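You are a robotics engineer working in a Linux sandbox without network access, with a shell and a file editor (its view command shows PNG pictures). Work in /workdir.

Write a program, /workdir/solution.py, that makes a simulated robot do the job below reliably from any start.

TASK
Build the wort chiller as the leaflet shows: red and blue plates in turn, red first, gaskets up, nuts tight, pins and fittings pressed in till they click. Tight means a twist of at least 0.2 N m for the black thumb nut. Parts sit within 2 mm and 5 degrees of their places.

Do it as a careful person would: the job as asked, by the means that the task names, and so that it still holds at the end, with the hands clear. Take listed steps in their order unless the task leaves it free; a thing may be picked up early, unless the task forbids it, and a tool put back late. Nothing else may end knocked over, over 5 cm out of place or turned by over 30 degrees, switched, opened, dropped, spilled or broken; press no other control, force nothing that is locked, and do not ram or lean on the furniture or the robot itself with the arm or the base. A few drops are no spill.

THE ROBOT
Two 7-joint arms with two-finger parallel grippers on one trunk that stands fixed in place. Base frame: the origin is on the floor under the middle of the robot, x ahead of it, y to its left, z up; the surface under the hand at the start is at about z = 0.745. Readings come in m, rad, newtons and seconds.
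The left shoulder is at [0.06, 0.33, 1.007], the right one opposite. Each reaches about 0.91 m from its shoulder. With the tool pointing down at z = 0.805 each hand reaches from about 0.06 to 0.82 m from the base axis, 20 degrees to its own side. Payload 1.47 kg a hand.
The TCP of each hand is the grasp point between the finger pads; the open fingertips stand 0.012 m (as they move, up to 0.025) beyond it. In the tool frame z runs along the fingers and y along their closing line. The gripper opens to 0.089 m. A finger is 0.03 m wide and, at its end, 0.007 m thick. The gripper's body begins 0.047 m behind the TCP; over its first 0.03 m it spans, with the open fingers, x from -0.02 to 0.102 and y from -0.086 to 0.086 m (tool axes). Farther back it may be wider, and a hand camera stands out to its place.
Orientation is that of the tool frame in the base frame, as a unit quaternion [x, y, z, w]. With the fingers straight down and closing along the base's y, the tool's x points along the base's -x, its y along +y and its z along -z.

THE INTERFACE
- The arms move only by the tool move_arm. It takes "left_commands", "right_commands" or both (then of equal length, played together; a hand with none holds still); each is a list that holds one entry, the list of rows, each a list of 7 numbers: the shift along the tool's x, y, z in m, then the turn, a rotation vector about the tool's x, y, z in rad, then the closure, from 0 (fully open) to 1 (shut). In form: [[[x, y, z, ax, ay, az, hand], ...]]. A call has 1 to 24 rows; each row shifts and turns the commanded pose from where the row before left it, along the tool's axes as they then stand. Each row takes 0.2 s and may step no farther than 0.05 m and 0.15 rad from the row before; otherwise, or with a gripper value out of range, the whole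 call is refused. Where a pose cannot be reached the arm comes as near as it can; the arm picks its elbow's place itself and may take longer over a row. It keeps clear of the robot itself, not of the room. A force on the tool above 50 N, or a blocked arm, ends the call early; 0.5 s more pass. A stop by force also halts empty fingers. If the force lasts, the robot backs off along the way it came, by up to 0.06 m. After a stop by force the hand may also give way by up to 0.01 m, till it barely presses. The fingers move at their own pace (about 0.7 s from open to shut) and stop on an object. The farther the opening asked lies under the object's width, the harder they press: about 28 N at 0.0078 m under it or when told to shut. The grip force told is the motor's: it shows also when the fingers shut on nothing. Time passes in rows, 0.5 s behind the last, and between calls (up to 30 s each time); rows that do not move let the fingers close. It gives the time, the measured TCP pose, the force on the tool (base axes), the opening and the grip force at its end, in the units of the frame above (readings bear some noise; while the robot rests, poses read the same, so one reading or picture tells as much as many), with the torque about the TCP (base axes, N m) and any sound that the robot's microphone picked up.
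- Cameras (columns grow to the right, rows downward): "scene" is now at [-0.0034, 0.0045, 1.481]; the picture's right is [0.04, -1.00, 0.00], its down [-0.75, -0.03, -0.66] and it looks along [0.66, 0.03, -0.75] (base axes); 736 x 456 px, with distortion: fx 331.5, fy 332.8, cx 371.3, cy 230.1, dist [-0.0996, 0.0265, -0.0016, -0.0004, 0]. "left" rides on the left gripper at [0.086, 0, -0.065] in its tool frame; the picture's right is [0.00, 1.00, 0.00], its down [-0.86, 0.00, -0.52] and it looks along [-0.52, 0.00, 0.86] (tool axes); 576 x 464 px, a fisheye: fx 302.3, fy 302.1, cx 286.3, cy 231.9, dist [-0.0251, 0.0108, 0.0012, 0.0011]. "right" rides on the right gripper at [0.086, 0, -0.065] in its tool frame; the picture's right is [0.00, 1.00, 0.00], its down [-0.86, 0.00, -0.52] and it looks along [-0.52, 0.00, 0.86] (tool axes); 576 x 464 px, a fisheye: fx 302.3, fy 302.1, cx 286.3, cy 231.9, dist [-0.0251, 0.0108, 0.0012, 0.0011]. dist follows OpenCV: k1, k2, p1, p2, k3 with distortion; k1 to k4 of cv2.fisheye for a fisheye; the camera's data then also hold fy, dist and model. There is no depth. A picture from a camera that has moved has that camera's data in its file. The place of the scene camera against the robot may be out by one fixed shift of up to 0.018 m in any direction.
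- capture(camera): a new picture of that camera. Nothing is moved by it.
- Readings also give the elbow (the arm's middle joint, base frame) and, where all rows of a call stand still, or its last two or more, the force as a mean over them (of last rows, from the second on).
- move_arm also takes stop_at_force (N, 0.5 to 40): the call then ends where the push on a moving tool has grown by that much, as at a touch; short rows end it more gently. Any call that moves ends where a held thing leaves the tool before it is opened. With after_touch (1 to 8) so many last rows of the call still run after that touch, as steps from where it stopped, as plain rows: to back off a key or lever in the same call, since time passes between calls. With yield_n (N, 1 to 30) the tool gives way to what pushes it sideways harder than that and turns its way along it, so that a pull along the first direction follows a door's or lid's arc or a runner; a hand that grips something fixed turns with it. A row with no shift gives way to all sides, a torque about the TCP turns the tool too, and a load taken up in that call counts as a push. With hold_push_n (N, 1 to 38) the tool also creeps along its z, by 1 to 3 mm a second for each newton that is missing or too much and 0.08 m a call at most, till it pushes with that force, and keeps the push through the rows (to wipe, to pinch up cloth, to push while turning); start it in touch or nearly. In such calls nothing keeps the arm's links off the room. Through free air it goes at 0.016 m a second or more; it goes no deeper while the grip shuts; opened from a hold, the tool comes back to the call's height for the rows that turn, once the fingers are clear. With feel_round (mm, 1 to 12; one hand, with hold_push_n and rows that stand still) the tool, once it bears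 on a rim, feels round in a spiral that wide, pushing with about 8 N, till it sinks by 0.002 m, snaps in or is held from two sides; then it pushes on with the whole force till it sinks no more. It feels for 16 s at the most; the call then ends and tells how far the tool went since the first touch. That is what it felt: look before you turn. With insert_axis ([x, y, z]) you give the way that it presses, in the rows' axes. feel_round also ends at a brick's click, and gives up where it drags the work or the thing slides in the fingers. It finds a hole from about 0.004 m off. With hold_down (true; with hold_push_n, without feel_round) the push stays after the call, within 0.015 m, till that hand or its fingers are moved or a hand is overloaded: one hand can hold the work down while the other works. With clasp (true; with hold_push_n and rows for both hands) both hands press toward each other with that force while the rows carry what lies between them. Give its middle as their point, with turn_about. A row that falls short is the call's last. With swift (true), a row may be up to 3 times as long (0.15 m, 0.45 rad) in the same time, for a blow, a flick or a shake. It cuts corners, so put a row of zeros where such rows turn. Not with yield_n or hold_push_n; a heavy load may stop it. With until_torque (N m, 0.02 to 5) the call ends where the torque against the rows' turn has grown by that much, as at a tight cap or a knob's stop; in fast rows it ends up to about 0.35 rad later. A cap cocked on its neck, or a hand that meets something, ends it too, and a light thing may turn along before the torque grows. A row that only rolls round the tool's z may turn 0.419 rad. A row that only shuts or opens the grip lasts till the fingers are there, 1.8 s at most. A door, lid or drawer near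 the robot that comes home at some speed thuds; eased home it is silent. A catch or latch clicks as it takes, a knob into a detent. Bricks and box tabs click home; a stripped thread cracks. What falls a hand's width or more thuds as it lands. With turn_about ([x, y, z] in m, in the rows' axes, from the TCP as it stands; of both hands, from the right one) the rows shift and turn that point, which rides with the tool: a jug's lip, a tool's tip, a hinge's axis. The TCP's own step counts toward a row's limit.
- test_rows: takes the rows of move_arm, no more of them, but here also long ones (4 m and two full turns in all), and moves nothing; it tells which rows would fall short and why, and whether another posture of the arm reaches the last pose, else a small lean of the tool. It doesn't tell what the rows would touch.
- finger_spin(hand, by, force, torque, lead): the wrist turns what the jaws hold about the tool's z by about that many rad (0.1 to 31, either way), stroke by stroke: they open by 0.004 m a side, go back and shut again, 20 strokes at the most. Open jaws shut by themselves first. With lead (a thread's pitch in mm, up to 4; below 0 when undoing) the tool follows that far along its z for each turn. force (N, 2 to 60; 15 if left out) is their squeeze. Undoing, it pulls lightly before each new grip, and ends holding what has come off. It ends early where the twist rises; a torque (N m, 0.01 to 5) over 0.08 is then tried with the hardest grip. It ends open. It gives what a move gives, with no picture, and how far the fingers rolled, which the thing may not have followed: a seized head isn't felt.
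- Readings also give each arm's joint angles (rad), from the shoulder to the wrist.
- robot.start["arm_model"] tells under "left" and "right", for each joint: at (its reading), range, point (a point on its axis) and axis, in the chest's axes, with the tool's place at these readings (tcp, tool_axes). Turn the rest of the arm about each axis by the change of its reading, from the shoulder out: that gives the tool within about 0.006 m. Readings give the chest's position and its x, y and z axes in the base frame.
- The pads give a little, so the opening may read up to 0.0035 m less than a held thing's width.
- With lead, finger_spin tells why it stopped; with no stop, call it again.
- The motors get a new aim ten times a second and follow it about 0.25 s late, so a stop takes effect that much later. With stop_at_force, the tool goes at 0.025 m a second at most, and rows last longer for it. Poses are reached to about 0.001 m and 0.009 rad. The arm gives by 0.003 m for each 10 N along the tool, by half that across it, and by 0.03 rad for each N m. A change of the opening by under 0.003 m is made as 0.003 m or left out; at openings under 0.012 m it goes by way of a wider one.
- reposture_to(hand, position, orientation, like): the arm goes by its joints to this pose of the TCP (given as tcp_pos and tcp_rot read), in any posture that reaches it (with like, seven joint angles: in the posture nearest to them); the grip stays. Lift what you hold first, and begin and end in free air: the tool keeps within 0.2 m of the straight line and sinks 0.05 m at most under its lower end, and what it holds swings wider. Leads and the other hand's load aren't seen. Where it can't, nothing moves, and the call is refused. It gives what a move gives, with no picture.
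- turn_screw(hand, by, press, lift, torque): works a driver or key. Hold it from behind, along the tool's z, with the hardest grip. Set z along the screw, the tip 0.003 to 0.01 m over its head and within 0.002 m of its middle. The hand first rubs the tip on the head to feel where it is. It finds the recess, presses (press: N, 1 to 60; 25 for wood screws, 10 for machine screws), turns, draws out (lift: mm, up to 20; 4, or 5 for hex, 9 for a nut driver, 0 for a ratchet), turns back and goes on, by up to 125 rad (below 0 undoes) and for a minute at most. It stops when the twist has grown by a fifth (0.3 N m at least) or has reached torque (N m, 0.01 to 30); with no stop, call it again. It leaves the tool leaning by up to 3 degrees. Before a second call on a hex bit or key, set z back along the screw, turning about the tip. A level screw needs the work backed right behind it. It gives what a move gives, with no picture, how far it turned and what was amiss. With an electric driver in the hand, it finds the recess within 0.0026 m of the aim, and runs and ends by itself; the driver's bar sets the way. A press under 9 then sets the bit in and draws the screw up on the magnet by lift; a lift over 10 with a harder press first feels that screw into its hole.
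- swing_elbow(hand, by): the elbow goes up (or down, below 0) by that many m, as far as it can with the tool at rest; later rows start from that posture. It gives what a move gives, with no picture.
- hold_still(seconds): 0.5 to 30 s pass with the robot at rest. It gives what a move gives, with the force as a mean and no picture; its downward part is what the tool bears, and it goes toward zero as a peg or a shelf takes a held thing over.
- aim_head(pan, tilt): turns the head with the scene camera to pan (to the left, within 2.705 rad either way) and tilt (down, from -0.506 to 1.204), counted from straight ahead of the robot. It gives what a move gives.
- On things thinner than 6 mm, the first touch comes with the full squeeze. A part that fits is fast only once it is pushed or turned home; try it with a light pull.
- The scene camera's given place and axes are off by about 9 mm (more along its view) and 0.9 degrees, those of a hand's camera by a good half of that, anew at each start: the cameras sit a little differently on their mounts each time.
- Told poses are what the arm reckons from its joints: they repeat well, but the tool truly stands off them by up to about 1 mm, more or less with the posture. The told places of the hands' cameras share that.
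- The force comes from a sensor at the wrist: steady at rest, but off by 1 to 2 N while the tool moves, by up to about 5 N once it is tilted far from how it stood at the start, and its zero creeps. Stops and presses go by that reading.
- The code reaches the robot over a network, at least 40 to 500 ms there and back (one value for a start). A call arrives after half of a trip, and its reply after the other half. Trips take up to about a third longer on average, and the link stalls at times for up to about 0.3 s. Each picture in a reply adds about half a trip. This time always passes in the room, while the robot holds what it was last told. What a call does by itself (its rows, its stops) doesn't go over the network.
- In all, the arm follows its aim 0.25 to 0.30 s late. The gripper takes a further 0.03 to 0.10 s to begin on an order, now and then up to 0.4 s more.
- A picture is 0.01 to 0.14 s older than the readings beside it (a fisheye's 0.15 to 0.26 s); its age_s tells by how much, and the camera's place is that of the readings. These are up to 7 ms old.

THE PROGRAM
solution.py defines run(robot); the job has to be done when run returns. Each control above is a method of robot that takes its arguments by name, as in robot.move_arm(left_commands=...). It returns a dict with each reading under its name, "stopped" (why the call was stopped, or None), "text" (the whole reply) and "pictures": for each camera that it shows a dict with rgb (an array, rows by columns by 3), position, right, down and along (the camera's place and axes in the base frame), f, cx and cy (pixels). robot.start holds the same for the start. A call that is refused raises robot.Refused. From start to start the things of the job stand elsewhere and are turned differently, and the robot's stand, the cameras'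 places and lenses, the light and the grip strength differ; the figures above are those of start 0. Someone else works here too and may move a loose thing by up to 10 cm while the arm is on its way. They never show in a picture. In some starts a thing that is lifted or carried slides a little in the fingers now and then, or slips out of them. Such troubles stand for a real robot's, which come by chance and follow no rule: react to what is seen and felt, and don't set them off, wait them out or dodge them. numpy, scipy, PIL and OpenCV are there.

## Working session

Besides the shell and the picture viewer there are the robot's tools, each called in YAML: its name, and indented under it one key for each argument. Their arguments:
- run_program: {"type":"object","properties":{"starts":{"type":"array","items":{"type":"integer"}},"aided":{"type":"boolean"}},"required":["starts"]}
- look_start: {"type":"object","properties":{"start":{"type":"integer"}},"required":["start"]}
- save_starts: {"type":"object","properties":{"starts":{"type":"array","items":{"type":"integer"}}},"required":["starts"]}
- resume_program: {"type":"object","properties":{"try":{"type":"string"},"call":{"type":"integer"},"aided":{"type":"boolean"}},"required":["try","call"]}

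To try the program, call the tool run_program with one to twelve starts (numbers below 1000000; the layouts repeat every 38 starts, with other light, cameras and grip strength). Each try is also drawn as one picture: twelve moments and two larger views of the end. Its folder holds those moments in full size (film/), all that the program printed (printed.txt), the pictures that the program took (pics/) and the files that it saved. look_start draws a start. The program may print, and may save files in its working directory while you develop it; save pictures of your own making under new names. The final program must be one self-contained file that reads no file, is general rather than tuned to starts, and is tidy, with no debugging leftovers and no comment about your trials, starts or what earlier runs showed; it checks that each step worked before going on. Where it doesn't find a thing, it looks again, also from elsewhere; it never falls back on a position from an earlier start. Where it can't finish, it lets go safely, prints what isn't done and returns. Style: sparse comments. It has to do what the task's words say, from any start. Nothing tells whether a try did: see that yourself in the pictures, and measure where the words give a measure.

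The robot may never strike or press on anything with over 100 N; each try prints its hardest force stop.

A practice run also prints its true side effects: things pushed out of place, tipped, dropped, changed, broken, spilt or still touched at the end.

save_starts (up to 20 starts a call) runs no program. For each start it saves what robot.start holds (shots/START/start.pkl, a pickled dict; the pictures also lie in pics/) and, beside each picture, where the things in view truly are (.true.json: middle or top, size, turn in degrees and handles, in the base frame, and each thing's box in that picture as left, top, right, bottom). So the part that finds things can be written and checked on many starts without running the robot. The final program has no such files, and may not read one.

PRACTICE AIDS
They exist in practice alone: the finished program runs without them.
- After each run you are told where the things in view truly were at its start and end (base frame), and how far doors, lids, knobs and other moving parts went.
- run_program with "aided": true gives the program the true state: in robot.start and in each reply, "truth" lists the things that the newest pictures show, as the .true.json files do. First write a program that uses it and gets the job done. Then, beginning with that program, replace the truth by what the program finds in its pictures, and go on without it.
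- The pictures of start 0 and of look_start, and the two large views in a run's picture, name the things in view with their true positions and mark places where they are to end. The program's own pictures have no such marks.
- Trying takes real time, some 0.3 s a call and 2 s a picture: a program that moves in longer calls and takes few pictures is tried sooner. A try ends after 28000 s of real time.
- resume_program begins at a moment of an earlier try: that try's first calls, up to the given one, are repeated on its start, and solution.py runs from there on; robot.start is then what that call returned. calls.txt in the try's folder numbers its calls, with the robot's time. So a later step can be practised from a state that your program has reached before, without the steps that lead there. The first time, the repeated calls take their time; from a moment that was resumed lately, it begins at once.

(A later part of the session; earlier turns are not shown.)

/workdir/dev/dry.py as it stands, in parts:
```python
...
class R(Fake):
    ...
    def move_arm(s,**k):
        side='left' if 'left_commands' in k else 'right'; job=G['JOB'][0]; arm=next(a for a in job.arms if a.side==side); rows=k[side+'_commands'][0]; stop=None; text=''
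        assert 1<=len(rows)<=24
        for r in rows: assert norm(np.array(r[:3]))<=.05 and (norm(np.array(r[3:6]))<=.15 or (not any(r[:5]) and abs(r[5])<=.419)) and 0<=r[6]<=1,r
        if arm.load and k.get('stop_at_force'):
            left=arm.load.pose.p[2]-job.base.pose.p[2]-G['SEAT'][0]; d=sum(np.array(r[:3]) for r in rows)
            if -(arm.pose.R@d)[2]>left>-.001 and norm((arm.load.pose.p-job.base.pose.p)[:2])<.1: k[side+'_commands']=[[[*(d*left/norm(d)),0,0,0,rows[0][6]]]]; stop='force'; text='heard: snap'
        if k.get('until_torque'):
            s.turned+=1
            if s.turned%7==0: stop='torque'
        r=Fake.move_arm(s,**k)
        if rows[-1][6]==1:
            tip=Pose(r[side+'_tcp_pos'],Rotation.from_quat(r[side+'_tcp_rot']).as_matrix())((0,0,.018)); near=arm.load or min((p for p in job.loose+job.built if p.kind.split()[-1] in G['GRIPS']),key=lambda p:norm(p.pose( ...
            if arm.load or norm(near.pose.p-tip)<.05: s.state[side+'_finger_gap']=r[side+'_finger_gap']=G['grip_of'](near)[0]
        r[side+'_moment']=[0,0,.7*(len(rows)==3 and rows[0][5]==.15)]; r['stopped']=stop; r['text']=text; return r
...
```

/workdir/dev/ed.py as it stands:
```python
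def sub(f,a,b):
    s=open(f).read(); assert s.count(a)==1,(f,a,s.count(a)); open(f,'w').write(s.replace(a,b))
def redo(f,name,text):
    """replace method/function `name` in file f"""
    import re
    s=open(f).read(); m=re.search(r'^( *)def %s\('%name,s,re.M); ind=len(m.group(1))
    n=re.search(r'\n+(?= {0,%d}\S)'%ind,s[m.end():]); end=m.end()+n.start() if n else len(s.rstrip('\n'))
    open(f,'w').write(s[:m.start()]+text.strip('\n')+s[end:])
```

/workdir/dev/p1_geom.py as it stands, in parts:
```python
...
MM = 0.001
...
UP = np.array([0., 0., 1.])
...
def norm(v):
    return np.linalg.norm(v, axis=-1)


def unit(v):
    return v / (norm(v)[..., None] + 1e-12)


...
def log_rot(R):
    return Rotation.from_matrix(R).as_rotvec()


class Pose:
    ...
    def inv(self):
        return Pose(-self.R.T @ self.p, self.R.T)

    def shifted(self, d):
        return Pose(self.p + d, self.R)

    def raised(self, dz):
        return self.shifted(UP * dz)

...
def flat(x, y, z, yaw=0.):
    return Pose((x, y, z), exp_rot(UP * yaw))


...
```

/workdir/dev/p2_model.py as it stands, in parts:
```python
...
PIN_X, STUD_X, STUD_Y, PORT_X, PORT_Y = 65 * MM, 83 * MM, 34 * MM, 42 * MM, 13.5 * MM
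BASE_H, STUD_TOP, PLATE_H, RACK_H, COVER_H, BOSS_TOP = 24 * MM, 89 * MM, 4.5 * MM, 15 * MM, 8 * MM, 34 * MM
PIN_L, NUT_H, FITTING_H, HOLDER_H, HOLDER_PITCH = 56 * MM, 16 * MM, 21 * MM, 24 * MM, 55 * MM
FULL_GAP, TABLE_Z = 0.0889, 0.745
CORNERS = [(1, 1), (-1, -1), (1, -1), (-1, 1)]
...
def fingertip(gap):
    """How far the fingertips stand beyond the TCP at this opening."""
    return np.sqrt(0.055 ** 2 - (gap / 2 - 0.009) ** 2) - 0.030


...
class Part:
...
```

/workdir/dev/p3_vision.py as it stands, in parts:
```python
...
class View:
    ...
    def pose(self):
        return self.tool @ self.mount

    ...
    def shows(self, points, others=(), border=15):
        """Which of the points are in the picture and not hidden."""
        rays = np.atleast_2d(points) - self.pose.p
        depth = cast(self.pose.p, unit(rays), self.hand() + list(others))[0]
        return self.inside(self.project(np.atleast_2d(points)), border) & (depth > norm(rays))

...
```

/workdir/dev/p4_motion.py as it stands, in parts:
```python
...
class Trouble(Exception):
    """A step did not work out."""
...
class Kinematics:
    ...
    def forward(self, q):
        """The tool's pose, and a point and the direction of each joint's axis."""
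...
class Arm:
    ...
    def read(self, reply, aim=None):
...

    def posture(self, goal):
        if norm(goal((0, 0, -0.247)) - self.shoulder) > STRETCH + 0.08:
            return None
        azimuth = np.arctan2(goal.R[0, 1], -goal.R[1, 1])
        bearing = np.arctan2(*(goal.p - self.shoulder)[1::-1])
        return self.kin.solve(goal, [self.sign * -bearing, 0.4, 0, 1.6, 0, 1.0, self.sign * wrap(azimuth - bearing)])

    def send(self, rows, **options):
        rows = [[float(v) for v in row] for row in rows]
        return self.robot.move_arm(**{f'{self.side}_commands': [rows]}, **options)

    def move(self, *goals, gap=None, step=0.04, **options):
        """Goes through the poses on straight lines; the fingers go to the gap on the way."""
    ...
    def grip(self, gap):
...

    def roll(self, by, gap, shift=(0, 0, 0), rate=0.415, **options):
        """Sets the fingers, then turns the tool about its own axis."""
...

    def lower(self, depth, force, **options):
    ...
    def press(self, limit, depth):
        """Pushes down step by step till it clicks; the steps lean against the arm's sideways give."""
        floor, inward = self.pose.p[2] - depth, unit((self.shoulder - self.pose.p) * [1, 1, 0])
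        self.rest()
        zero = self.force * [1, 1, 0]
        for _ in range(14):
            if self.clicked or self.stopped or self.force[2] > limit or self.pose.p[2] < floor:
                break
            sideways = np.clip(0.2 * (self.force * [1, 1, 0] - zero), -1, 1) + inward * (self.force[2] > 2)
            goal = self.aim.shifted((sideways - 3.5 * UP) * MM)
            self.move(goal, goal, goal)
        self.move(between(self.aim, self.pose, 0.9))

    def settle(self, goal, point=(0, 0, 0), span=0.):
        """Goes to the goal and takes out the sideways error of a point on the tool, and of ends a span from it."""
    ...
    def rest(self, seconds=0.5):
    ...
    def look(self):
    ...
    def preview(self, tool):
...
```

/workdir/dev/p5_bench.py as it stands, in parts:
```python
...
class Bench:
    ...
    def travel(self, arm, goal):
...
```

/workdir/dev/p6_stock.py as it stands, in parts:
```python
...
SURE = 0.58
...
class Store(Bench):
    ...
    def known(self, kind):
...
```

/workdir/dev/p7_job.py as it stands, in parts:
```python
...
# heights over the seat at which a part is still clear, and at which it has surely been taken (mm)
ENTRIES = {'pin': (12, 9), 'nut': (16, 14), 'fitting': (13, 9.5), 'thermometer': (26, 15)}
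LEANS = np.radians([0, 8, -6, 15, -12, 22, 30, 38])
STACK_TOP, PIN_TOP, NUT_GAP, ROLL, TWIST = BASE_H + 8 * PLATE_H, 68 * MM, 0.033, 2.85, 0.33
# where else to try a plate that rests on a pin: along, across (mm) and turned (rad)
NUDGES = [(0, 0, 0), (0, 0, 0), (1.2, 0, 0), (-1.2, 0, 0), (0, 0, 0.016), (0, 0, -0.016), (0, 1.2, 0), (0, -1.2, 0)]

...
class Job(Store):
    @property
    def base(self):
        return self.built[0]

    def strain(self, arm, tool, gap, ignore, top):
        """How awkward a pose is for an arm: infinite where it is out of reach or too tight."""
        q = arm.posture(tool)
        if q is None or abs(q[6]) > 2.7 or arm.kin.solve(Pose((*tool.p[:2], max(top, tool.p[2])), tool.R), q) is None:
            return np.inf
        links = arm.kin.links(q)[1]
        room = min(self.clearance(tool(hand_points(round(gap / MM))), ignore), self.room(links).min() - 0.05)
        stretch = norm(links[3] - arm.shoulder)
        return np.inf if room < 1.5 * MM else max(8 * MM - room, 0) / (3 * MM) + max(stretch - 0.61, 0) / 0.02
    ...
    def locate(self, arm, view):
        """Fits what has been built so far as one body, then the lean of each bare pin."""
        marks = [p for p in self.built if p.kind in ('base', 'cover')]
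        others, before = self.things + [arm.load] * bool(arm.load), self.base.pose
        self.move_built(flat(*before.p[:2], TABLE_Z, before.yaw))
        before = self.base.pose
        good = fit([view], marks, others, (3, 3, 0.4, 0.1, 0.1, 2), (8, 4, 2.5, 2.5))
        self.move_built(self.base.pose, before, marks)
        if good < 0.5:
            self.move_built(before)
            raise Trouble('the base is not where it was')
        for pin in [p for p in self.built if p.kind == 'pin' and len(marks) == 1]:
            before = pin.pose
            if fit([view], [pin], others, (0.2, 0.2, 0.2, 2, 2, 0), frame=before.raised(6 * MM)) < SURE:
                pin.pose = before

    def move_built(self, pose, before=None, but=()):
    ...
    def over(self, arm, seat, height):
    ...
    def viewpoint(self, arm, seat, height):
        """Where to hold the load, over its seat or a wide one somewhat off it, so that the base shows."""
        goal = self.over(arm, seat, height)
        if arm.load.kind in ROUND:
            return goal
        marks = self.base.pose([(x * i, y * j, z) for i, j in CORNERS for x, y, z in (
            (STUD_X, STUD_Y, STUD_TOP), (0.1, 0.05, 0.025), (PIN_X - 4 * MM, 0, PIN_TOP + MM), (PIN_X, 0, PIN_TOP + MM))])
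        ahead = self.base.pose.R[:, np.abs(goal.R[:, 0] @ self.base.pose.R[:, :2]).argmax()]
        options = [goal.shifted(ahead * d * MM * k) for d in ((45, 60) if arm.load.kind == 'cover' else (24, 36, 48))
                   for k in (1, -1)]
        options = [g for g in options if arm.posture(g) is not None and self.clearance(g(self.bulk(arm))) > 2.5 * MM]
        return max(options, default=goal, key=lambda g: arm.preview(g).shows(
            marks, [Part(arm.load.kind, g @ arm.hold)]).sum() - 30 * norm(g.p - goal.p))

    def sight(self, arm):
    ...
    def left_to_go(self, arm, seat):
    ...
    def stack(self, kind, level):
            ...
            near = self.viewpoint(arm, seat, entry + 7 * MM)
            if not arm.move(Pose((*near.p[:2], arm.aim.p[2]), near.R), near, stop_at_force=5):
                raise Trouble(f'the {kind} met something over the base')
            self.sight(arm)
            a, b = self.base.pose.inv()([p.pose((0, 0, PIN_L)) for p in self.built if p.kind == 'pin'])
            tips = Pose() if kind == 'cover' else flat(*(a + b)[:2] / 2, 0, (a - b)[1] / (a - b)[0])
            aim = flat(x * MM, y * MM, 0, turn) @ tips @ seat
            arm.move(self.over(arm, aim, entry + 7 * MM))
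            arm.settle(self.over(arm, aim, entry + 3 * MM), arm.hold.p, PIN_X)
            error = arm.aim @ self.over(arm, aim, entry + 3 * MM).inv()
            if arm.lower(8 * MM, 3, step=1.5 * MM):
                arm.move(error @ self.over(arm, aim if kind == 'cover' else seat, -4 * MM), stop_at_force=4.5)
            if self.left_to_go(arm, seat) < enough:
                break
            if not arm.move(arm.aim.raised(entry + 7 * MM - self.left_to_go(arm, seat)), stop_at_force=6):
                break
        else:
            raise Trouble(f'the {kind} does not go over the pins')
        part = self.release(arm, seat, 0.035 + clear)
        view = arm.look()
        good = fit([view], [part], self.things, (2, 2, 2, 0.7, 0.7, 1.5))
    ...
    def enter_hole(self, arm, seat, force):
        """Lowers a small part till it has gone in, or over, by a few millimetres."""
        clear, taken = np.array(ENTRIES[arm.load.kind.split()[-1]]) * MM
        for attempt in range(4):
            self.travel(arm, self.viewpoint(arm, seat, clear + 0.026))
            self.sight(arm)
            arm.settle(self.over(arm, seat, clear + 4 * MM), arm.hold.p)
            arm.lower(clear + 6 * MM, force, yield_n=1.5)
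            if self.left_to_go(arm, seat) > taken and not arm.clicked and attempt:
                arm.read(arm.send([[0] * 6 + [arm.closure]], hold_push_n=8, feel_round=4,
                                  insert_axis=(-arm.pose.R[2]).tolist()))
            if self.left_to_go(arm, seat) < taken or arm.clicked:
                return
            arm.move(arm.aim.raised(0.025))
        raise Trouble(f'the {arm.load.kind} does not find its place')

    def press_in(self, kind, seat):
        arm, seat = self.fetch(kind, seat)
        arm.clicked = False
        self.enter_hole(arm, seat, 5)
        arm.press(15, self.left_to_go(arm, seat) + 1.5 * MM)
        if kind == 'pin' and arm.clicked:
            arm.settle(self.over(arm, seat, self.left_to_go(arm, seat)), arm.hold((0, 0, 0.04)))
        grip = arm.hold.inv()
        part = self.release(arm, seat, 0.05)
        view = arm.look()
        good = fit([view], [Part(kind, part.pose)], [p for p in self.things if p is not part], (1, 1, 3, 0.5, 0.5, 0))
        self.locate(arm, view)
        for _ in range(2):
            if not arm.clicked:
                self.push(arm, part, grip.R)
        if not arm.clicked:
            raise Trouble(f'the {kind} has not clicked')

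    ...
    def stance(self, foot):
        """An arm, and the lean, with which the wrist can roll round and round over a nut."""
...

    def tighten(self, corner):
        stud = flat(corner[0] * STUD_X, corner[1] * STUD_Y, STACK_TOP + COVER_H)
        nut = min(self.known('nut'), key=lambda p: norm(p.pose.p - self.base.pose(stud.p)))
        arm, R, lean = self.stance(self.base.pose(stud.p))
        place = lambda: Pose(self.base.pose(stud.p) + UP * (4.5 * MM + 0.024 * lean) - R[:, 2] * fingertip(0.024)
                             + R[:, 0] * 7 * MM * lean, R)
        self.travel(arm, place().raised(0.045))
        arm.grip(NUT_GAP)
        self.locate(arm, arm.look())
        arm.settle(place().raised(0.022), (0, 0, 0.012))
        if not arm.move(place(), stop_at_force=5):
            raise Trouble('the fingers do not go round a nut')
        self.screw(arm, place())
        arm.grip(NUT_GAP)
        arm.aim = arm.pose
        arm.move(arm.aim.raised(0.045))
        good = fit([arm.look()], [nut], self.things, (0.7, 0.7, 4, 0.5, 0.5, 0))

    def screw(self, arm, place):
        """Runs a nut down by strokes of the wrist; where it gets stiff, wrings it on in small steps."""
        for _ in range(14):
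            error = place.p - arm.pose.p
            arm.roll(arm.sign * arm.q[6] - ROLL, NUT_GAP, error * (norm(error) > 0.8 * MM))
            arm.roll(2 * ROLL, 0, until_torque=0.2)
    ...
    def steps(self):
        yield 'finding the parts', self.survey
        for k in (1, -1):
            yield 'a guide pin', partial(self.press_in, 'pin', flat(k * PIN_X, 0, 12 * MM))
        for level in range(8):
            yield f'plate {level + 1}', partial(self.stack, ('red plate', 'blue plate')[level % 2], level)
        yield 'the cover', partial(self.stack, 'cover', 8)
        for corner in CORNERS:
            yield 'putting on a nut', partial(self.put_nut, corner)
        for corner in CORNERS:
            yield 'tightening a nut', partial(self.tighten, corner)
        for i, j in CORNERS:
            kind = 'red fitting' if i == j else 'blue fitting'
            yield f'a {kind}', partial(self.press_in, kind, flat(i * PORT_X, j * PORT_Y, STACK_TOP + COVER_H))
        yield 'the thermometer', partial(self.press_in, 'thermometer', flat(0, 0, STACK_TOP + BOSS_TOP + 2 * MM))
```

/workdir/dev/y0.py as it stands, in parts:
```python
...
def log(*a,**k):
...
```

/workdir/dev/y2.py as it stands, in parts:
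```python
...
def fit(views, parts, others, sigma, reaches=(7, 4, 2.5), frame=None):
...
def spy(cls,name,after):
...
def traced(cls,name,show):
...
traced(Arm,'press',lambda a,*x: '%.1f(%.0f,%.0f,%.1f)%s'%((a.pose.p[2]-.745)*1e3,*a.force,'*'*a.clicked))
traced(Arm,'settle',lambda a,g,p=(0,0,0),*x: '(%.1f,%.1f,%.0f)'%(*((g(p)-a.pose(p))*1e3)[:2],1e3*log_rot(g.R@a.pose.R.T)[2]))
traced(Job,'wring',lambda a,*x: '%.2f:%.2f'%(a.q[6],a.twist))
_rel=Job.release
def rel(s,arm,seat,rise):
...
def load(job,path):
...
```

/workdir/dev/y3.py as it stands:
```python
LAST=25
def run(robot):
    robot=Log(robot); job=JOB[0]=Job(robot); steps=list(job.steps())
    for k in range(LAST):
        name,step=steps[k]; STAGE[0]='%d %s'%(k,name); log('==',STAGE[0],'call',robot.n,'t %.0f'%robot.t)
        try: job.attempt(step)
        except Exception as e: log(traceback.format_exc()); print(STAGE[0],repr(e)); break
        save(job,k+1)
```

```bash
cd /workdir/dev; cat ed.py; cat > e1.py <<'EOF'
from ed import *
redo('p4_motion.py','roll','''    def roll(self, by, gap, rise=0., **options):
        """Sets the fingers, then turns the tool about its own axis."""
        self.closure = 1 - gap / FULL_GAP
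        n = int(abs(by) / 0.415) + 1
        rows = [[0] * 6] + [[*(rise * self.pose.R[2]), 0, 0, 0]] * bool(rise) + [[0, 0, 0, 0, 0, by / n]] * n + [[0] * 6]
        self.read(self.send([row + [self.closure] for row in rows], **options))
''')
redo('p4_motion.py','settle','''    def settle(self, goal):
        """Goes to the goal, and once more if the tool has come to rest beside it."""
        self.move(goal)
        self.rest()
        error = (goal.p - self.pose.p) * [1, 1, 0]
        if norm(error) > 0.9 * MM:
            self.move(self.aim.shifted(0.6 * error))
''')
sub('p4_motion.py','''        floor, inward = self.pose.p[2] - depth, unit((self.shoulder - self.pose.p) * [1, 1, 0])
''','''        floor = self.pose.p[2] - depth
''')
sub('p4_motion.py','+ inward * (self.force[2] > 2)','+ self.inward * (self.force[2] > 2)')
sub('p4_motion.py','''    def posture(self, goal):''','''    @property
    def inward(self):
        return unit((self.shoulder - self.pose.p) * [1, 1, 0])

    def posture(self, goal):''')
f='p7_job.py'
sub(f,"STACK_TOP, PIN_TOP, NUT_GAP, ROLL, TWIST = BASE_H + 8 * PLATE_H, 68 * MM, 0.033, 2.85, 0.33","STACK_TOP, PIN_TOP, NUT_GAP, ROLL, TIGHT = BASE_H + 8 * PLATE_H, 68 * MM, 0.033, 2.85, 0.23")
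sub(f,"NUDGES = [(0, 0, 0), (0, 0, 0), (1.2","NUDGES = [(0, 0, 0), (1.2")
sub(f,"'nut': (16, 14)","'nut': (16, 13)")
sub(f,'''            before = pin.pose
            if fit([view], [pin], others, (0.2, 0.2, 0.2, 2, 2, 0), frame=before.raised(6 * MM)) < SURE:
                pin.pose = before
''','''            before, ray = pin.pose, pin.pose((0, 0, PIN_L)) - view.pose.p
            pivot = flat(*before((0, 0, 6 * MM)), np.arctan2(ray[1], ray[0]))
            end_on = norm(ray[:2]) < -0.5 * ray[2]
            if fit([view], [pin], others, (0.15, 0.15, 0, 2, 2 * end_on, 0), frame=pivot) < SURE or pin.pose.tilt > 0.06:
                pin.pose = before
''')
sub(f,'''        return max(options, default=goal, key=lambda g: arm.preview(g).shows(
            marks, [Part(arm.load.kind, g @ arm.hold)]).sum() - 30 * norm(g.p - goal.p))''','''        return max(options, default=goal, key=lambda g: arm.preview(g).shows(marks, [Part(arm.load.kind, g @ arm.hold)])
                   @ (0.1 / norm(marks - g(arm.mount.p))) - 20 * norm(g.p - goal.p))''')
sub(f,'''            arm.settle(self.over(arm, aim, entry + 3 * MM), arm.hold.p, PIN_X)
            error = arm.aim @ self.over(arm, aim, entry + 3 * MM).inv()
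            if arm.lower(8 * MM, 3, step=1.5 * MM):
                arm.move(error @ self.over(arm, aim if kind == 'cover' else seat, -4 * MM), stop_at_force=4.5)
''','''            arm.settle(self.over(arm, aim, entry + 3 * MM))
            error = arm.aim.p - self.over(arm, aim, entry + 3 * MM).p + 0.5 * MM * arm.inward
            if arm.lower(8 * MM, 3, step=1.5 * MM):
                arm.move(self.over(arm, aim if kind == 'cover' else seat, -4 * MM).shifted(error), stop_at_force=4.5)
''')
sub(f,'''        for attempt in range(4):
            self.travel(arm, self.viewpoint(arm, seat, clear + 0.026))
            self.sight(arm)
            arm.settle(self.over(arm, seat, clear + 4 * MM), arm.hold.p)
            arm.lower(clear + 6 * MM, force, yield_n=1.5)
''','''        arm.clicked = False
        for attempt in range(4):
            self.travel(arm, self.viewpoint(arm, seat, clear + 0.026))
            self.sight(arm)
            arm.settle(self.over(arm, seat, clear + 4 * MM))
            arm.lower(clear + 6 * MM, force, yield_n=1.5)
            if self.left_to_go(arm, seat) > taken - 2 * MM:
                arm.press(6, self.left_to_go(arm, seat) - taken + 4 * MM)
''')
sub(f,'''        arm.clicked = False
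        self.enter_hole(arm, seat, 5)''','''        self.enter_hole(arm, seat, 5)''')
sub(f,"arm.settle(self.over(arm, seat, self.left_to_go(arm, seat)), arm.hold((0, 0, 0.04)))","arm.settle(self.over(arm, seat, self.left_to_go(arm, seat)))")
redo(f,'tighten','''    def tighten(self, corner):
        """Makes a nut tight; tells whether it was loose."""
        stud = flat(corner[0] * STUD_X, corner[1] * STUD_Y, STACK_TOP + COVER_H)
        nut = min(self.known('nut'), key=lambda p: norm(p.pose.p - self.base.pose(stud.p)))
        arm, R, lean = self.stance(self.base.pose(stud.p))
        place = lambda: Pose(self.base.pose(stud.p) + UP * (4.5 * MM + 0.024 * lean) - R[:, 2] * fingertip(0.024)
                             + R[:, 0] * 7 * MM * lean, R)
        self.travel(arm, place().raised(0.045))
        arm.grip(NUT_GAP)
        self.locate(arm, arm.look())
        arm.settle(place().raised(0.022))
        if not arm.move(place(), stop_at_force=5):
            raise Trouble('the fingers do not go round a nut')
        loose = self.screw(arm, place().p[2])
        arm.grip(NUT_GAP)
        arm.aim = arm.pose
        arm.move(arm.aim.raised(0.045))
        view = arm.look()
        nut.pose = self.base.pose @ stud
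        self.locate(arm, view)
        good = fit([view], [nut], self.things, (0.7, 0.7, 3, 0.5, 0.5, 0))
        return loose
''')
redo(f,'screw','''    def screw(self, arm, height):
        """Strokes of the wrist, till the nut resists right from the start of one; each ends turning forward."""
        for stroke in range(11):
            sunk = height - arm.pose.p[2]
            arm.roll(arm.sign * arm.q[6] - ROLL, NUT_GAP, 0.6 * sunk * (abs(sunk) > 1.2 * MM))
            arm.roll(2 * ROLL, 0, until_torque=TIGHT)
            if arm.stopped:
                turned = ROLL - arm.sign * arm.q[6]
                arm.roll(0.8 if turned < 1 else 2 * ROLL - turned, 0)
                if turned < 1:
                    return stroke > 0
        raise Trouble('a nut does not get tight')
''')
redo(f,'wring','''    def tighten_all(self):
        """Goes round crosswise till all four nuts are tight at once."""
        firm = 0
        for corner in CORNERS * 4:
            firm = 1 if self.attempt(partial(self.tighten, corner)) else firm + 1
            if firm == 4:
                return
        raise Trouble('the nuts do not stay tight')
''')
sub(f,'''        for corner in CORNERS:
            yield 'tightening a nut', partial(self.tighten, corner)
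''','''        yield 'tightening the nuts', self.tighten_all
''')
sub('y2.py',"traced(Arm,'settle',lambda a,g,p=(0,0,0),*x: '(%.1f,%.1f,%.0f)'%(*((g(p)-a.pose(p))*1e3)[:2],1e3*log_rot(g.R@a.pose.R.T)[2]))\n","")
sub('y2.py',"traced(Job,'wring',lambda a,*x: '%.2f:%.2f'%(a.q[6],a.twist))\n","spy(Job,'tighten',lambda s,r,c: log('   tightened',c,r,'t %.0f'%s.robot.t))\nquiet(Job,'measure_load')\nspy(Job,'measure_load',lambda s,r,a,v: log('   load: slide',((a.first_hold.inv()@a.hold).p*1e3).round(1),'tilt %.1f'%np.degrees((a.first_hold.inv()@a.hold).tilt)))\n")
sub('y3.py','LAST=25','LAST=22')
sub('dry.py',"if s.turned%7==0: stop='torque'","if s.turned%3==0 or s.turned>12: stop='torque'; k[side+'_commands']=[rows[:2]]")
EOF
python e1.py && ./build.sh y0.py y2.py y3.py && python dry.py 3 && tail -30 /tmp/dry/log.txt | cut -c1-200
```

```text
def sub(f,a,b):
    s=open(f).read(); assert s.count(a)==1,(f,a,s.count(a)); open(f,'w').write(s.replace(a,b))
def redo(f,name,text):
    """replace method/function `name` in file f"""
    import re
    s=open(f).read(); m=re.search(r'^( *)def %s\('%name,s,re.M); ind=len(m.group(1))
    n=re.search(r'\n+(?= {0,%d}\S)'%ind,s[m.end():]); end=m.end()+n.start() if n else len(s.rstrip('\n'))
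    open(f,'w').write(s[:m.start()]+text.strip('\n')+s[end:])
1506 /workdir/solution.py
moves 382 short [] 7s
   press: 100.0(0,0,0.0)* 100.0(0,0,0.0)*
   release: off [-0.  0.  0.] F[0. 0. 0.]
   fit blue fitting v[94] q1.00 p[ 0.6313 -0.0235  0.813 ] d[0. 0. 0.] dyaw0.0 tilt0.0
   fit base+ v[94] q1.00 p[0.665 0.005 0.745] d[0. 0. 0.] dyaw0.0 tilt0.0
== 20 a blue fitting call 577 t 0
   plan left blue fitting [0.656 0.432 0.745] lean 0 cant 0
   fit blue fitting v[95] q1.00 p[0.656 0.432 0.745] d[0. 0. 0.] dyaw0.0 tilt0.0
   fit blue fitting v[96] q1.00 p[0.656 0.432 0.745] d[0. 0. 0.] dyaw0.0 tilt0.0
   take True gap 18.0 F[0. 0. 0.]
   load: slide [0. 0. 0.] tilt 0.0
   fit base+ v[97] q1.00 p[0.665 0.005 0.745] d[0. 0. 0.] dyaw0.0 tilt0.0
   #595 move_arm >> heard: snap
   lower 5: left 0.0 F[0. 0. 0.] gap 18.0
   press: 100.0(0,0,0.0)* 100.0(0,0,0.0)*
   release: off [0. 0. 0.] F[0. 0. 0.]
   fit blue fitting v[98] q1.00 p[0.6987 0.0335 0.813 ] d[0. 0. 0.] dyaw0.0 tilt0.0
   fit base+ v[98] q1.00 p[0.665 0.005 0.745] d[0. 0. 0.] dyaw0.0 tilt0.0
== 21 the thermometer call 601 t 0
   plan left thermometer [0.6209 0.1865 0.774 ] lean 0 cant 0
   fit thermometer v[99] q1.00 p[0.6209 0.1865 0.774 ] d[0. 0. 0.] dyaw0.0 tilt0.0
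   fit thermometer v[100] q1.00 p[0.6209 0.1865 0.774 ] d[0. 0. 0.] dyaw0.0 tilt0.0
   take True gap 32.0 F[0. 0. 0.]
   load: slide [0. 0. 0.] tilt 0.0
   fit base+ v[101] q1.00 p[0.665 0.005 0.745] d[0. 0. 0.] dyaw0.0 tilt0.0
   #618 move_arm >> heard: snap
   lower 5: left -0.0 F[0. 0. 0.] gap 32.0
   press: 120.6(0,0,0.0)* 120.6(0,0,0.0)*
   release: off [0. 0. 0.] F[0. 0. 0.]
   fit thermometer v[102] q1.00 p[0.665 0.005 0.841] d[0. 0. 0.] dyaw0.0 tilt0.0
   fit base+ v[102] q1.00 p[0.665 0.005 0.745] d[0. 0. 0.] dyaw0.0 tilt0.0
```

run_program:
  starts: [155,163,170,177]
  aided: true

```text
start 155: the program ran to its end; ended at 1552 s after 1007 calls; force stops 0; side effects: none; picture: runs/019_start155/film.png
truly, at the start (base frame, m): chiller base middle [0.665, 0.005, 0.789], turned -122.0 degrees; red chiller plate middle [0.76, 0.202, 0.762], turned -7.0 degrees; blue chiller plate middle [0.627, -0.186, 0.762], turned 0.0 degrees; red chiller plate middle [0.78, 0.371, 0.762], turned -7.0 degrees; blue chiller plate middle [0.77, 0.286, 0.762], turned -7.0 degrees; red chiller plate middle [0.628, -0.356, 0.762], turned 0.0 degrees; blue chiller plate middle [0.628, -0.441, 0.762], turned 0.0 degrees; red chiller plate middle [0.628, -0.271, 0.762], turned 0.0 degrees; blue chiller plate middle [0.791, 0.455, 0.762], turned -7.0 degrees; chiller cover plate middle [0.781, -0.253, 0.762], turned -91.0 degrees; brass guide pin middle [0.635, 0.295, 0.779], turned -98.0 degrees; brass guide pin middle [0.628, 0.241, 0.779], turned -98.0 degrees; black thumb nut middle [0.56, 0.348, 0.753], turned -87.0 degrees; black thumb nut middle [0.547, 0.262, 0.753], turned -73.0 degrees; black thumb nut middle [0.567, 0.219, 0.753], turned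 -90.0 degrees; black thumb nut middle [0.54, 0.157, 0.753], turned -89.0 degrees
truly, at the end (base frame, m): chiller base middle [0.665, 0.005, 0.789], turned -121.0 degrees; red chiller plate middle [0.665, 0.005, 0.771], turned 58.0 degrees; red chiller plate middle [0.665, 0.005, 0.78], turned 59.0 degrees; blue chiller plate middle [0.665, 0.005, 0.775], turned 58.0 degrees; chiller cover plate middle [0.665, 0.006, 0.821], turned -121.0 degrees; brass guide pin middle [0.631, -0.05, 0.785], turned -91.0 degrees; brass guide pin middle [0.699, 0.061, 0.785], turned -91.0 degrees; black thumb nut middle [0.737, 0.059, 0.82], turned 124.0 degrees; black thumb nut middle [0.679, 0.094, 0.82], turned 133.0 degrees; black thumb nut middle [0.593, -0.048, 0.82], turned -128.0 degrees; black thumb nut middle [0.651, -0.083, 0.821], turned -77.0 degrees; red chiller connector middle [0.655, -0.037, 0.83], turned -44.0 degrees; blue chiller connector middle [0.698, 0.035, 0.829], turned -86.0 degrees; blue chiller connector middle [0.631, -0.023, 0.83], turned -121.0 degrees; red chiller connector middle [0.675, 0.049, 0.829], turned -90.0 degrees; wort thermometer middle [0.665, 0.006, 0.833], turned -95.0 degrees
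3 plate 1 Loose('the red plate has slid in the hand')
6 plate 4 Loose('the blue plate has slid in the hand')
7 plate 5 Slipped('the red plate slipped out of the hand')

start 163: the program ran to its end; ended at 1228 s after 768 calls; force stops 0; side effects: pc tail3 is still touched; picture: runs/019_start163/film.png
truly, at the start (base frame, m): chiller base middle [0.488, -0.484, 0.789], turned -98.0 degrees; red chiller plate middle [0.674, -0.394, 0.762], turned -45.0 degrees; blue chiller plate middle [0.336, -0.569, 0.762], turned -50.0 degrees; red chiller plate middle [0.795, -0.275, 0.762], turned -45.0 degrees; blue chiller plate middle [0.735, -0.335, 0.762], turned -45.0 degrees; red chiller plate middle [0.206, -0.678, 0.762], turned -50.0 degrees; blue chiller plate middle [0.141, -0.733, 0.762], turned -50.0 degrees; red chiller plate middle [0.271, -0.624, 0.762], turned -50.0 degrees; blue chiller plate middle [0.856, -0.215, 0.762], turned -45.0 degrees; chiller cover plate middle [0.366, -0.748, 0.762], turned -138.0 degrees; brass guide pin middle [0.639, -0.257, 0.779], turned -143.0 degrees; brass guide pin middle [0.595, -0.291, 0.779], turned -143.0 degrees; black thumb nut middle [0.62, -0.153, 0.753], turned -151.0 degrees; black thumb nut middle [0.666, -0.208, 0.753], turned -126.0 degrees; black thumb nut middle [0.551, -0.229, 0.753], turned -141.0 degrees; black thumb nut middle [0.507, -0.262, 0.753], turned -103.0 degrees
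truly, at the end (base frame, m): chiller base middle [0.485, -0.484, 0.789], turned -99.0 degrees; red chiller plate middle [0.486, -0.484, 0.789], turned -99.0 degrees; blue chiller plate middle [0.486, -0.484, 0.775], turned -99.0 degrees; red chiller plate middle [0.486, -0.485, 0.798], turned -99.0 degrees; blue chiller plate middle [0.486, -0.485, 0.793], turned -99.0 degrees; red chiller plate middle [0.485, -0.484, 0.78], turned -99.0 degrees; blue chiller plate middle [0.486, -0.485, 0.784], turned -99.0 degrees; red chiller plate middle [0.486, -0.484, 0.771], turned -99.0 degrees; blue chiller plate middle [0.485, -0.485, 0.802], turned 80.0 degrees; chiller cover plate middle [0.485, -0.484, 0.821], turned -99.0 degrees; brass guide pin middle [0.475, -0.548, 0.786], turned -144.0 degrees; brass guide pin middle [0.496, -0.42, 0.785], turned -144.0 degrees; black thumb nut middle [0.532, -0.407, 0.82], turned 57.0 degrees; black thumb nut middle [0.439, -0.561, 0.82], turned -164.0 degrees; black thumb nut middle [0.506, -0.571, 0.821], turned -134.0 degrees; black thumb nut middle [0.465, -0.397, 0.82], turned 100.0 degrees
10 plate 8 Loose('the blue plate has slid in the hand')
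17 a red fitting Loose('the red fitting has slid in the hand')
17 a red fitting Loose('the red fitting has slid in the hand')
17 a red fitting Loose('the red fitting has slid in the hand')
17 a red fitting Loose('the red fitting has slid in the hand')
17 a red fitting Slipped('the red fitting slipped out of the hand')

start 170: the program ran to its end; ended at 629 s after 371 calls; force stops 0; side effects: none; picture: runs/019_start170/film.png
truly, at the start (base frame, m): chiller base middle [0.663, 0.0, 0.789], turned -53.0 degrees; red chiller plate middle [0.768, 0.195, 0.762], turned 0.0 degrees; blue chiller plate middle [0.617, -0.195, 0.762], turned 0.0 degrees; red chiller plate middle [0.768, 0.365, 0.762], turned 0.0 degrees; blue chiller plate middle [0.768, 0.28, 0.762], turned 0.0 degrees; red chiller plate middle [0.617, -0.365, 0.762], turned 0.0 degrees; blue chiller plate middle [0.616, -0.45, 0.762], turned 0.0 degrees; red chiller plate middle [0.617, -0.28, 0.762], turned 0.0 degrees; blue chiller plate middle [0.768, 0.45, 0.762], turned 0.0 degrees; chiller cover plate middle [0.793, -0.277, 0.762], turned -93.0 degrees; brass guide pin middle [0.643, 0.269, 0.779], turned -97.0 degrees; brass guide pin middle [0.636, 0.215, 0.779], turned -97.0 degrees; black thumb nut middle [0.57, 0.346, 0.753], turned -84.0 degrees; black thumb nut middle [0.546, 0.303, 0.753], turned -90.0 degrees; black thumb nut middle [0.565, 0.214, 0.753], turned -97.0 degrees; black thumb nut middle [0.572, 0.168, 0.753], turned -83.0 degrees
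truly, at the end (base frame, m): chiller base middle [0.663, 0.0, 0.789], turned -53.0 degrees; red chiller plate middle [0.662, 0.0, 0.78], turned -53.0 degrees; blue chiller plate middle [0.617, -0.195, 0.762], turned 0.0 degrees; red chiller plate middle [0.663, 0.0, 0.771], turned -52.0 degrees; blue chiller plate middle [0.662, 0.0, 0.776], turned -53.0 degrees; red chiller plate middle [0.663, 0.001, 0.789], turned -53.0 degrees; blue chiller plate middle [0.663, 0.001, 0.794], turned -53.0 degrees; red chiller plate middle [0.599, -0.046, 0.747], turned -52.0 degrees; blue chiller plate middle [0.663, 0.0, 0.785], turned -53.0 degrees; chiller cover plate middle [0.793, -0.277, 0.762], turned -93.0 degrees; brass guide pin middle [0.623, 0.052, 0.785], turned -98.0 degrees; black thumb nut middle [0.57, 0.346, 0.753], turned -84.0 degrees; black thumb nut middle [0.546, 0.303, 0.753], turned -90.0 degrees; black thumb nut middle [0.565, 0.214, 0.753], turned -97.0 degrees; black thumb nut middle [0.572, 0.168, 0.753], turned -83.0 degrees; red chiller connector middle [0.589, 0.441, 0.762], turned -74.0 degrees
5 plate 3 Loose('the red plate has slid in the hand')
9 plate 7 Slipped('the red plate slipped out of the hand')
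9 plate 7 Trouble('not found: red plate')

start 177: the program ran to its end; ended at 1148 s after 765 calls; force stops 0; side effects: none; picture: runs/019_start177/film.png
truly, at the start (base frame, m): chiller base middle [0.673, 0.007, 0.789], turned -85.0 degrees; red chiller plate middle [0.781, 0.196, 0.762], turned 6.0 degrees; blue chiller plate middle [0.588, -0.192, 0.762], turned 0.0 degrees; red chiller plate middle [0.762, 0.365, 0.762], turned 6.0 degrees; blue chiller plate middle [0.772, 0.281, 0.762], turned 6.0 degrees; red chiller plate middle [0.589, -0.362, 0.762], turned 0.0 degrees; blue chiller plate middle [0.589, -0.447, 0.762], turned 0.0 degrees; red chiller plate middle [0.588, -0.277, 0.762], turned 0.0 degrees; blue chiller plate middle [0.753, 0.45, 0.762], turned 6.0 degrees; chiller cover plate middle [0.776, -0.292, 0.762], turned -90.0 degrees; brass guide pin middle [0.628, 0.274, 0.779], turned -91.0 degrees; brass guide pin middle [0.627, 0.219, 0.779], turned -91.0 degrees; black thumb nut middle [0.563, 0.342, 0.753], turned -86.0 degrees; black thumb nut middle [0.568, 0.271, 0.753], turned -103.0 degrees; black thumb nut middle [0.535, 0.221, 0.753], turned -93.0 degrees; black thumb nut middle [0.554, 0.111, 0.753], turned -112.0 degrees
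truly, at the end (base frame, m): chiller base middle [0.672, 0.007, 0.789], turned -86.0 degrees; red chiller plate middle [0.672, 0.007, 0.78], turned -86.0 degrees; red chiller plate middle [0.672, 0.007, 0.771], turned -86.0 degrees; blue chiller plate middle [0.672, 0.007, 0.784], turned -86.0 degrees; red chiller plate middle [0.672, 0.007, 0.789], turned -86.0 degrees; blue chiller plate middle [0.672, 0.006, 0.793], turned -86.0 degrees; blue chiller plate middle [0.672, 0.007, 0.775], turned -86.0 degrees; chiller cover plate middle [0.672, 0.006, 0.821], turned -86.0 degrees; brass guide pin middle [0.667, 0.071, 0.785], turned -85.0 degrees; black thumb nut middle [0.7, 0.092, 0.82], turned 80.0 degrees; black thumb nut middle [0.645, -0.079, 0.82], turned -146.0 degrees; black thumb nut middle [0.632, 0.087, 0.82], turned 98.0 degrees; black thumb nut middle [0.712, -0.073, 0.821], turned -107.0 degrees; red chiller connector middle [0.65, 0.353, 0.762], turned -112.0 degrees; blue chiller connector middle [0.578, 0.402, 0.762], turned -54.0 degrees; blue chiller connector middle [0.639, 0.465, 0.762], turned -90.0 degrees
6 plate 4 Loose('the blue plate has slid in the hand')
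9 plate 7 Slipped('the red plate slipped out of the hand')
17 a red fitting Slipped('the red fitting slipped out of the hand')
17 a red fitting Trouble('not found: red fitting')
```

```bash
cd /workdir/runs; for s in 155 163 170 177; do echo "######## $s"; grep -n "==\|TROUBLE\|load: slide\|LOST\|enter\|left the\|heard" 019_start$s/log.txt | grep -v "heard: snap" | awk '{ if ($0 ~ /load: slide/) { gsub(/ +/," "); sub(/^[0-9]+: load: slide/,""); printf "%s;", $0 } else { sub(/^[0-9]+: */,""); printf "\n%s", substr($0,1,150) } }'; echo; done
```

```text
######## 155

== 0 finding the parts call 0 t 0
== 1 a guide pin call 120 t 188 [-0.1 -0.1 0.1] tilt 0.2;
== 2 a guide pin call 150 t 226 [-0.6 -0.7 0.1] tilt 0.4;
== 3 plate 1 call 180 t 265
TROUBLE Loose('the red plate has slid in the hand') at [ 0.6502 -0.0178  0.8769] [0.1 0. 0.1] tilt 0.1; [0.1 0.1 0.1] tilt 0.1;
== 4 plate 2 call 228 t 328 [-0.2 0. -0.1] tilt 0.2; [-0.2 0.1 -0.1] tilt 0.2;
== 5 plate 3 call 255 t 365 [0.1 0. 0.3] tilt 0.1; [0.1 0.1 0.3] tilt 0.1;
== 6 plate 4 call 282 t 401
TROUBLE Loose('the blue plate has slid in the hand') at [ 0.6492 -0.0192  0.8792] [ 0.1 0.1 -0.2] tilt 0.6; [ 0.1 0.1 -0.4] tilt 0.8;
== 7 plate 5 call 333 t 480
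#345 move_arm >> stopped in row 1 (right hand): the held thing left the tool; the commanded pose is now the measured one
TROUBLE Slipped('the red plate slipped out of the hand') at [ 0.6277 -0.3563  0.8119]
enter red plate [ 0.6274 -0.3561  0.7603] 0 [-0.3 -0. -0.3] tilt 0.4; [-0.3 -0. -0.2] tilt 0.3;
== 8 plate 6 call 376 t 532 [-0.2 -0. -0.4] tilt 0.3; [-0.2 0. -0.4] tilt 0.3;
== 9 plate 7 call 403 t 565 [-0.5 0. -0.2] tilt 0.3; [-0.4 -0. -0.1] tilt 0.3;
== 10 plate 8 call 430 t 598 [-0.3 0. 0. ] tilt 0.4; [-0.3 -0. 0. ] tilt 0.3;
== 11 the cover call 457 t 630 [-0. 0.1 -0. ] tilt 0.2; [-0. 0.1 -0.1] tilt 0.3;
== 12 putting on a nut call 483 t 662 [-0.1 -0.6 -0.4] tilt 0.4;
== 13 putting on a nut call 505 t 691 [-0.8 0. 0.1] tilt 0.0; [-0.8 0. 0.1] tilt 0.0;
== 14 putting on a nut call 543 t 742 [-0.3 0. -0.4] tilt 0.3;
== 15 putting on a nut call 565 t 770 [-0.6 0.2 0.1] tilt 0.3; [-0.8 0.3 0. ] tilt 0.0;
== 16 tightening the nuts call 601 t 814
== 17 a red fitting call 795 t 1268 [ 0.3 -0.3 0. ] tilt 1.8;
== 18 a red fitting call 842 t 1334 [-1.2 1.9 -3.9] tilt 6.3;
== 19 a blue fitting call 876 t 1377 [ 0.6 -0.3 -0.1] tilt 1.7;
== 20 a blue fitting call 918 t 1435 [-0. 0. -0.1] tilt 1.8; [-0.1 0.1 -0.2] tilt 2.0;
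== 21 the thermometer call 977 t 1513
plan left thermometer [0.6202 0.1863 0.7728] lean 0 cant 0 [ 0.4 -0.1 -3.9] tilt 0.9;
######## 163

== 0 finding the parts call 0 t 0
== 1 a guide pin call 37 t 55 [ 0.5 -0.7 0.2] tilt 0.6;
== 2 a guide pin call 67 t 104 [ 0.2 -0.3 0.4] tilt 0.5;
== 3 plate 1 call 97 t 143 [ 0.1 0.1 -0.3] tilt 0.2; [ 0. 0. -0.1] tilt 0.3;
== 4 plate 2 call 125 t 180 [ 0. 0.1 -0.1] tilt 0.5; [-0. 0. 0.] tilt 0.4;
== 5 plate 3 call 152 t 216 [0.1 0.1 0.1] tilt 0.3; [0. 0. 0.2] tilt 0.4;
== 6 plate 4 call 179 t 253 [ 0.1 0.1 -0.4] tilt 0.4; [ 0.2 0. -0.4] tilt 0.4;
== 7 plate 5 call 206 t 293 [ 0.4 -0.1 -0.3] tilt 0.3; [ 0.4 -0. -0.1] tilt 0.4;
== 8 plate 6 call 233 t 330 [ 0.4 -0.1 -0.1] tilt 0.4; [ 0.4 -0. 0. ] tilt 0.3;
== 9 plate 7 call 260 t 367 [ 0.2 -0. -0.2] tilt 0.1; [ 0.2 -0. -0.2] tilt 0.2;
== 10 plate 8 call 287 t 403
TROUBLE Loose('the blue plate has slid in the hand') at [ 0.4886 -0.4741  0.8794] [-0.6 0. -0.1] tilt 0.1; [-0.5 0. -0.1] tilt 0.1;
== 11 the cover call 340 t 484 [ 0.5 -0. 0.5] tilt 0.2; [ 0.6 -0. 0.5] tilt 0.1;
== 12 putting on a nut call 368 t 518 [-0.7 -0.3 -0.4] tilt 1.1; [-1.2 -0.6 -0.8] tilt 0.5;
== 13 putting on a nut call 405 t 562 [-0.3 -0. -0.3] tilt 0.9;
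== 14 putting on a nut call 426 t 589 [-0.4 -0.4 -0.1] tilt 0.1;
== 15 putting on a nut call 451 t 617 [-0.2 -0.8 -0.4] tilt 0.7; [-0.4 -1.3 -0.8] tilt 0.6;
== 16 tightening the nuts call 488 t 665
== 17 a red fitting call 673 t 1078
TROUBLE Loose('the red fitting has slid in the hand') at [ 0.4789 -0.44    0.8837]
TROUBLE Loose('the red fitting has slid in the hand') at [ 0.479  -0.4395  0.8838]
TROUBLE Loose('the red fitting has slid in the hand') at [ 0.4785 -0.4401  0.883 ]
TROUBLE Loose('the red fitting has slid in the hand') at [ 0.4783 -0.4402  0.8837]
######## 170

== 0 finding the parts call 0 t 0
== 1 a guide pin call 37 t 68 [ 0.3 -0.4 0.2] tilt 0.3;
== 2 a guide pin call 67 t 123 [-0.8 -0.6 0.1] tilt 0.6;
== 3 plate 1 call 97 t 170 [-0.1 -0.1 -0.2] tilt 0.0; [-0.1 -0.1 -0.3] tilt 0.1;
== 4 plate 2 call 125 t 213 [ 0.1 -0.1 -0.3] tilt 0.2; [ 0.1 -0.1 -0.3] tilt 0.2;
== 5 plate 3 call 152 t 256
TROUBLE Loose('the red plate has slid in the hand') at [0.6453 0.0227 0.877 ] [-0. -0.1 -0. ] tilt 0.1; [-0. -0.1 -0. ] tilt 0.1;
== 6 plate 4 call 199 t 333 [-0.1 -0.1 -0.1] tilt 0.3; [-0.1 -0.1 -0.1] tilt 0.3;
== 7 plate 5 call 226 t 376 [ 0.2 -0.1 0.1] tilt 0.3; [ 0.2 -0. 0.1] tilt 0.4;
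== 8 plate 6 call 254 t 426 [ 0.1 -0.1 -0.2] tilt 0.4; [ 0.2 -0. -0.1] tilt 0.3;
== 9 plate 7 call 281 t 471
#293 reposture_to >> stopped (right hand): the held thing left the tool; the commanded pose is now the measured one
TROUBLE Slipped('the red plate slipped out of the hand') at [0.6531 0.0027 0.8794]
def rec(s,t): log('   TROUBLE',repr(t),'at',s.active.pose.p); print(STAGE[0],repr(t)); return _rec(s,t)
######## 177

== 0 finding the parts call 0 t 0
== 1 a guide pin call 37 t 53 [-0.1 -0.5 0.2] tilt 0.3;
== 2 a guide pin call 68 t 100 [-0. -0.4 -0. ] tilt 0.2;
== 3 plate 1 call 99 t 134 [-0.2 -0. -0.3] tilt 0.2; [-0.2 -0. -0.4] tilt 0.1;
== 4 plate 2 call 127 t 168 [ 0.1 -0. -0.1] tilt 0.2; [ 0.1 -0. -0.2] tilt 0.5;
== 5 plate 3 call 154 t 200 [-0.2 -0. -0.2] tilt 0.2; [-0.2 -0.1 -0.2] tilt 0.2;
== 6 plate 4 call 181 t 232
TROUBLE Loose('the blue plate has slid in the hand') at [0.6707 0.0344 0.8773] [ 0.3 -0.1 -0.4] tilt 0.3; [ 0.3 -0.1 -0.5] tilt 0.6;
== 7 plate 5 call 228 t 291 [-0.1 -0.1 0.1] tilt 0.3; [-0. -0.1 0.2] tilt 0.2;
== 8 plate 6 call 256 t 325 [ 0. -0.1 -0.3] tilt 0.2; [ 0.1 -0.1 -0.1] tilt 0.3;
== 9 plate 7 call 284 t 362
#295 move_arm >> stopped in row 2 (right hand): the held thing left the tool; the commanded pose is now the measured one
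TROUBLE Slipped('the red plate slipped out of the hand') at [ 0.5848 -0.2781  0.8806]
enter red plate [ 0.589  -0.2786  0.7604] -2 [ 0.2 -0. -0.1] tilt 0.1; [ 0.3 -0. -0.1] tilt 0.1;
== 10 plate 8 call 326 t 411 [ 0. -0. 0.2] tilt 0.1; [ 0. -0. 0.2] tilt 0.1;
== 11 the cover call 353 t 444 [-0.1 0.1 0.2] tilt 0.2; [-0.1 0.1 0.2] tilt 0.2;
== 12 putting on a nut call 379 t 473 [-0.8 -0.1 0. ] tilt 0.2;
== 13 putting on a nut call 405 t 502 [ 0.4 -0.5 -0.4] tilt 0.8;
== 14 putting on a nut call 427 t 529 [ 0. 0.5 -0.2] tilt 0.3; [-0. 0.6 -0.3] tilt 0.4;
== 15 putting on a nut call 465 t 577 [-0.1 0.3 -0.5] tilt 0.1; [-0.2 0.5 -0.7] tilt 0.1;
== 16 tightening the nuts call 502 t 622
== 17 a red fitting call 667 t 1020
#678 move_arm >> heard: thud | stopped in row 3 (left hand): the held thing left the tool; the commanded pose is now the measured one
TROUBLE Slipped('the red fitting slipped out of the hand') at [0.6228 0.3976 0.8872]
LOST blue fitting [0.6422 0.4605 0.7452] [107]
enter blue fitting [0.6381 0.4648 0.7451] 0
def rec(s,t): log('   TROUBLE',repr(t),'at',s.active.pose.p); print(STAGE[0],repr(t)); return _rec(s,t)
```

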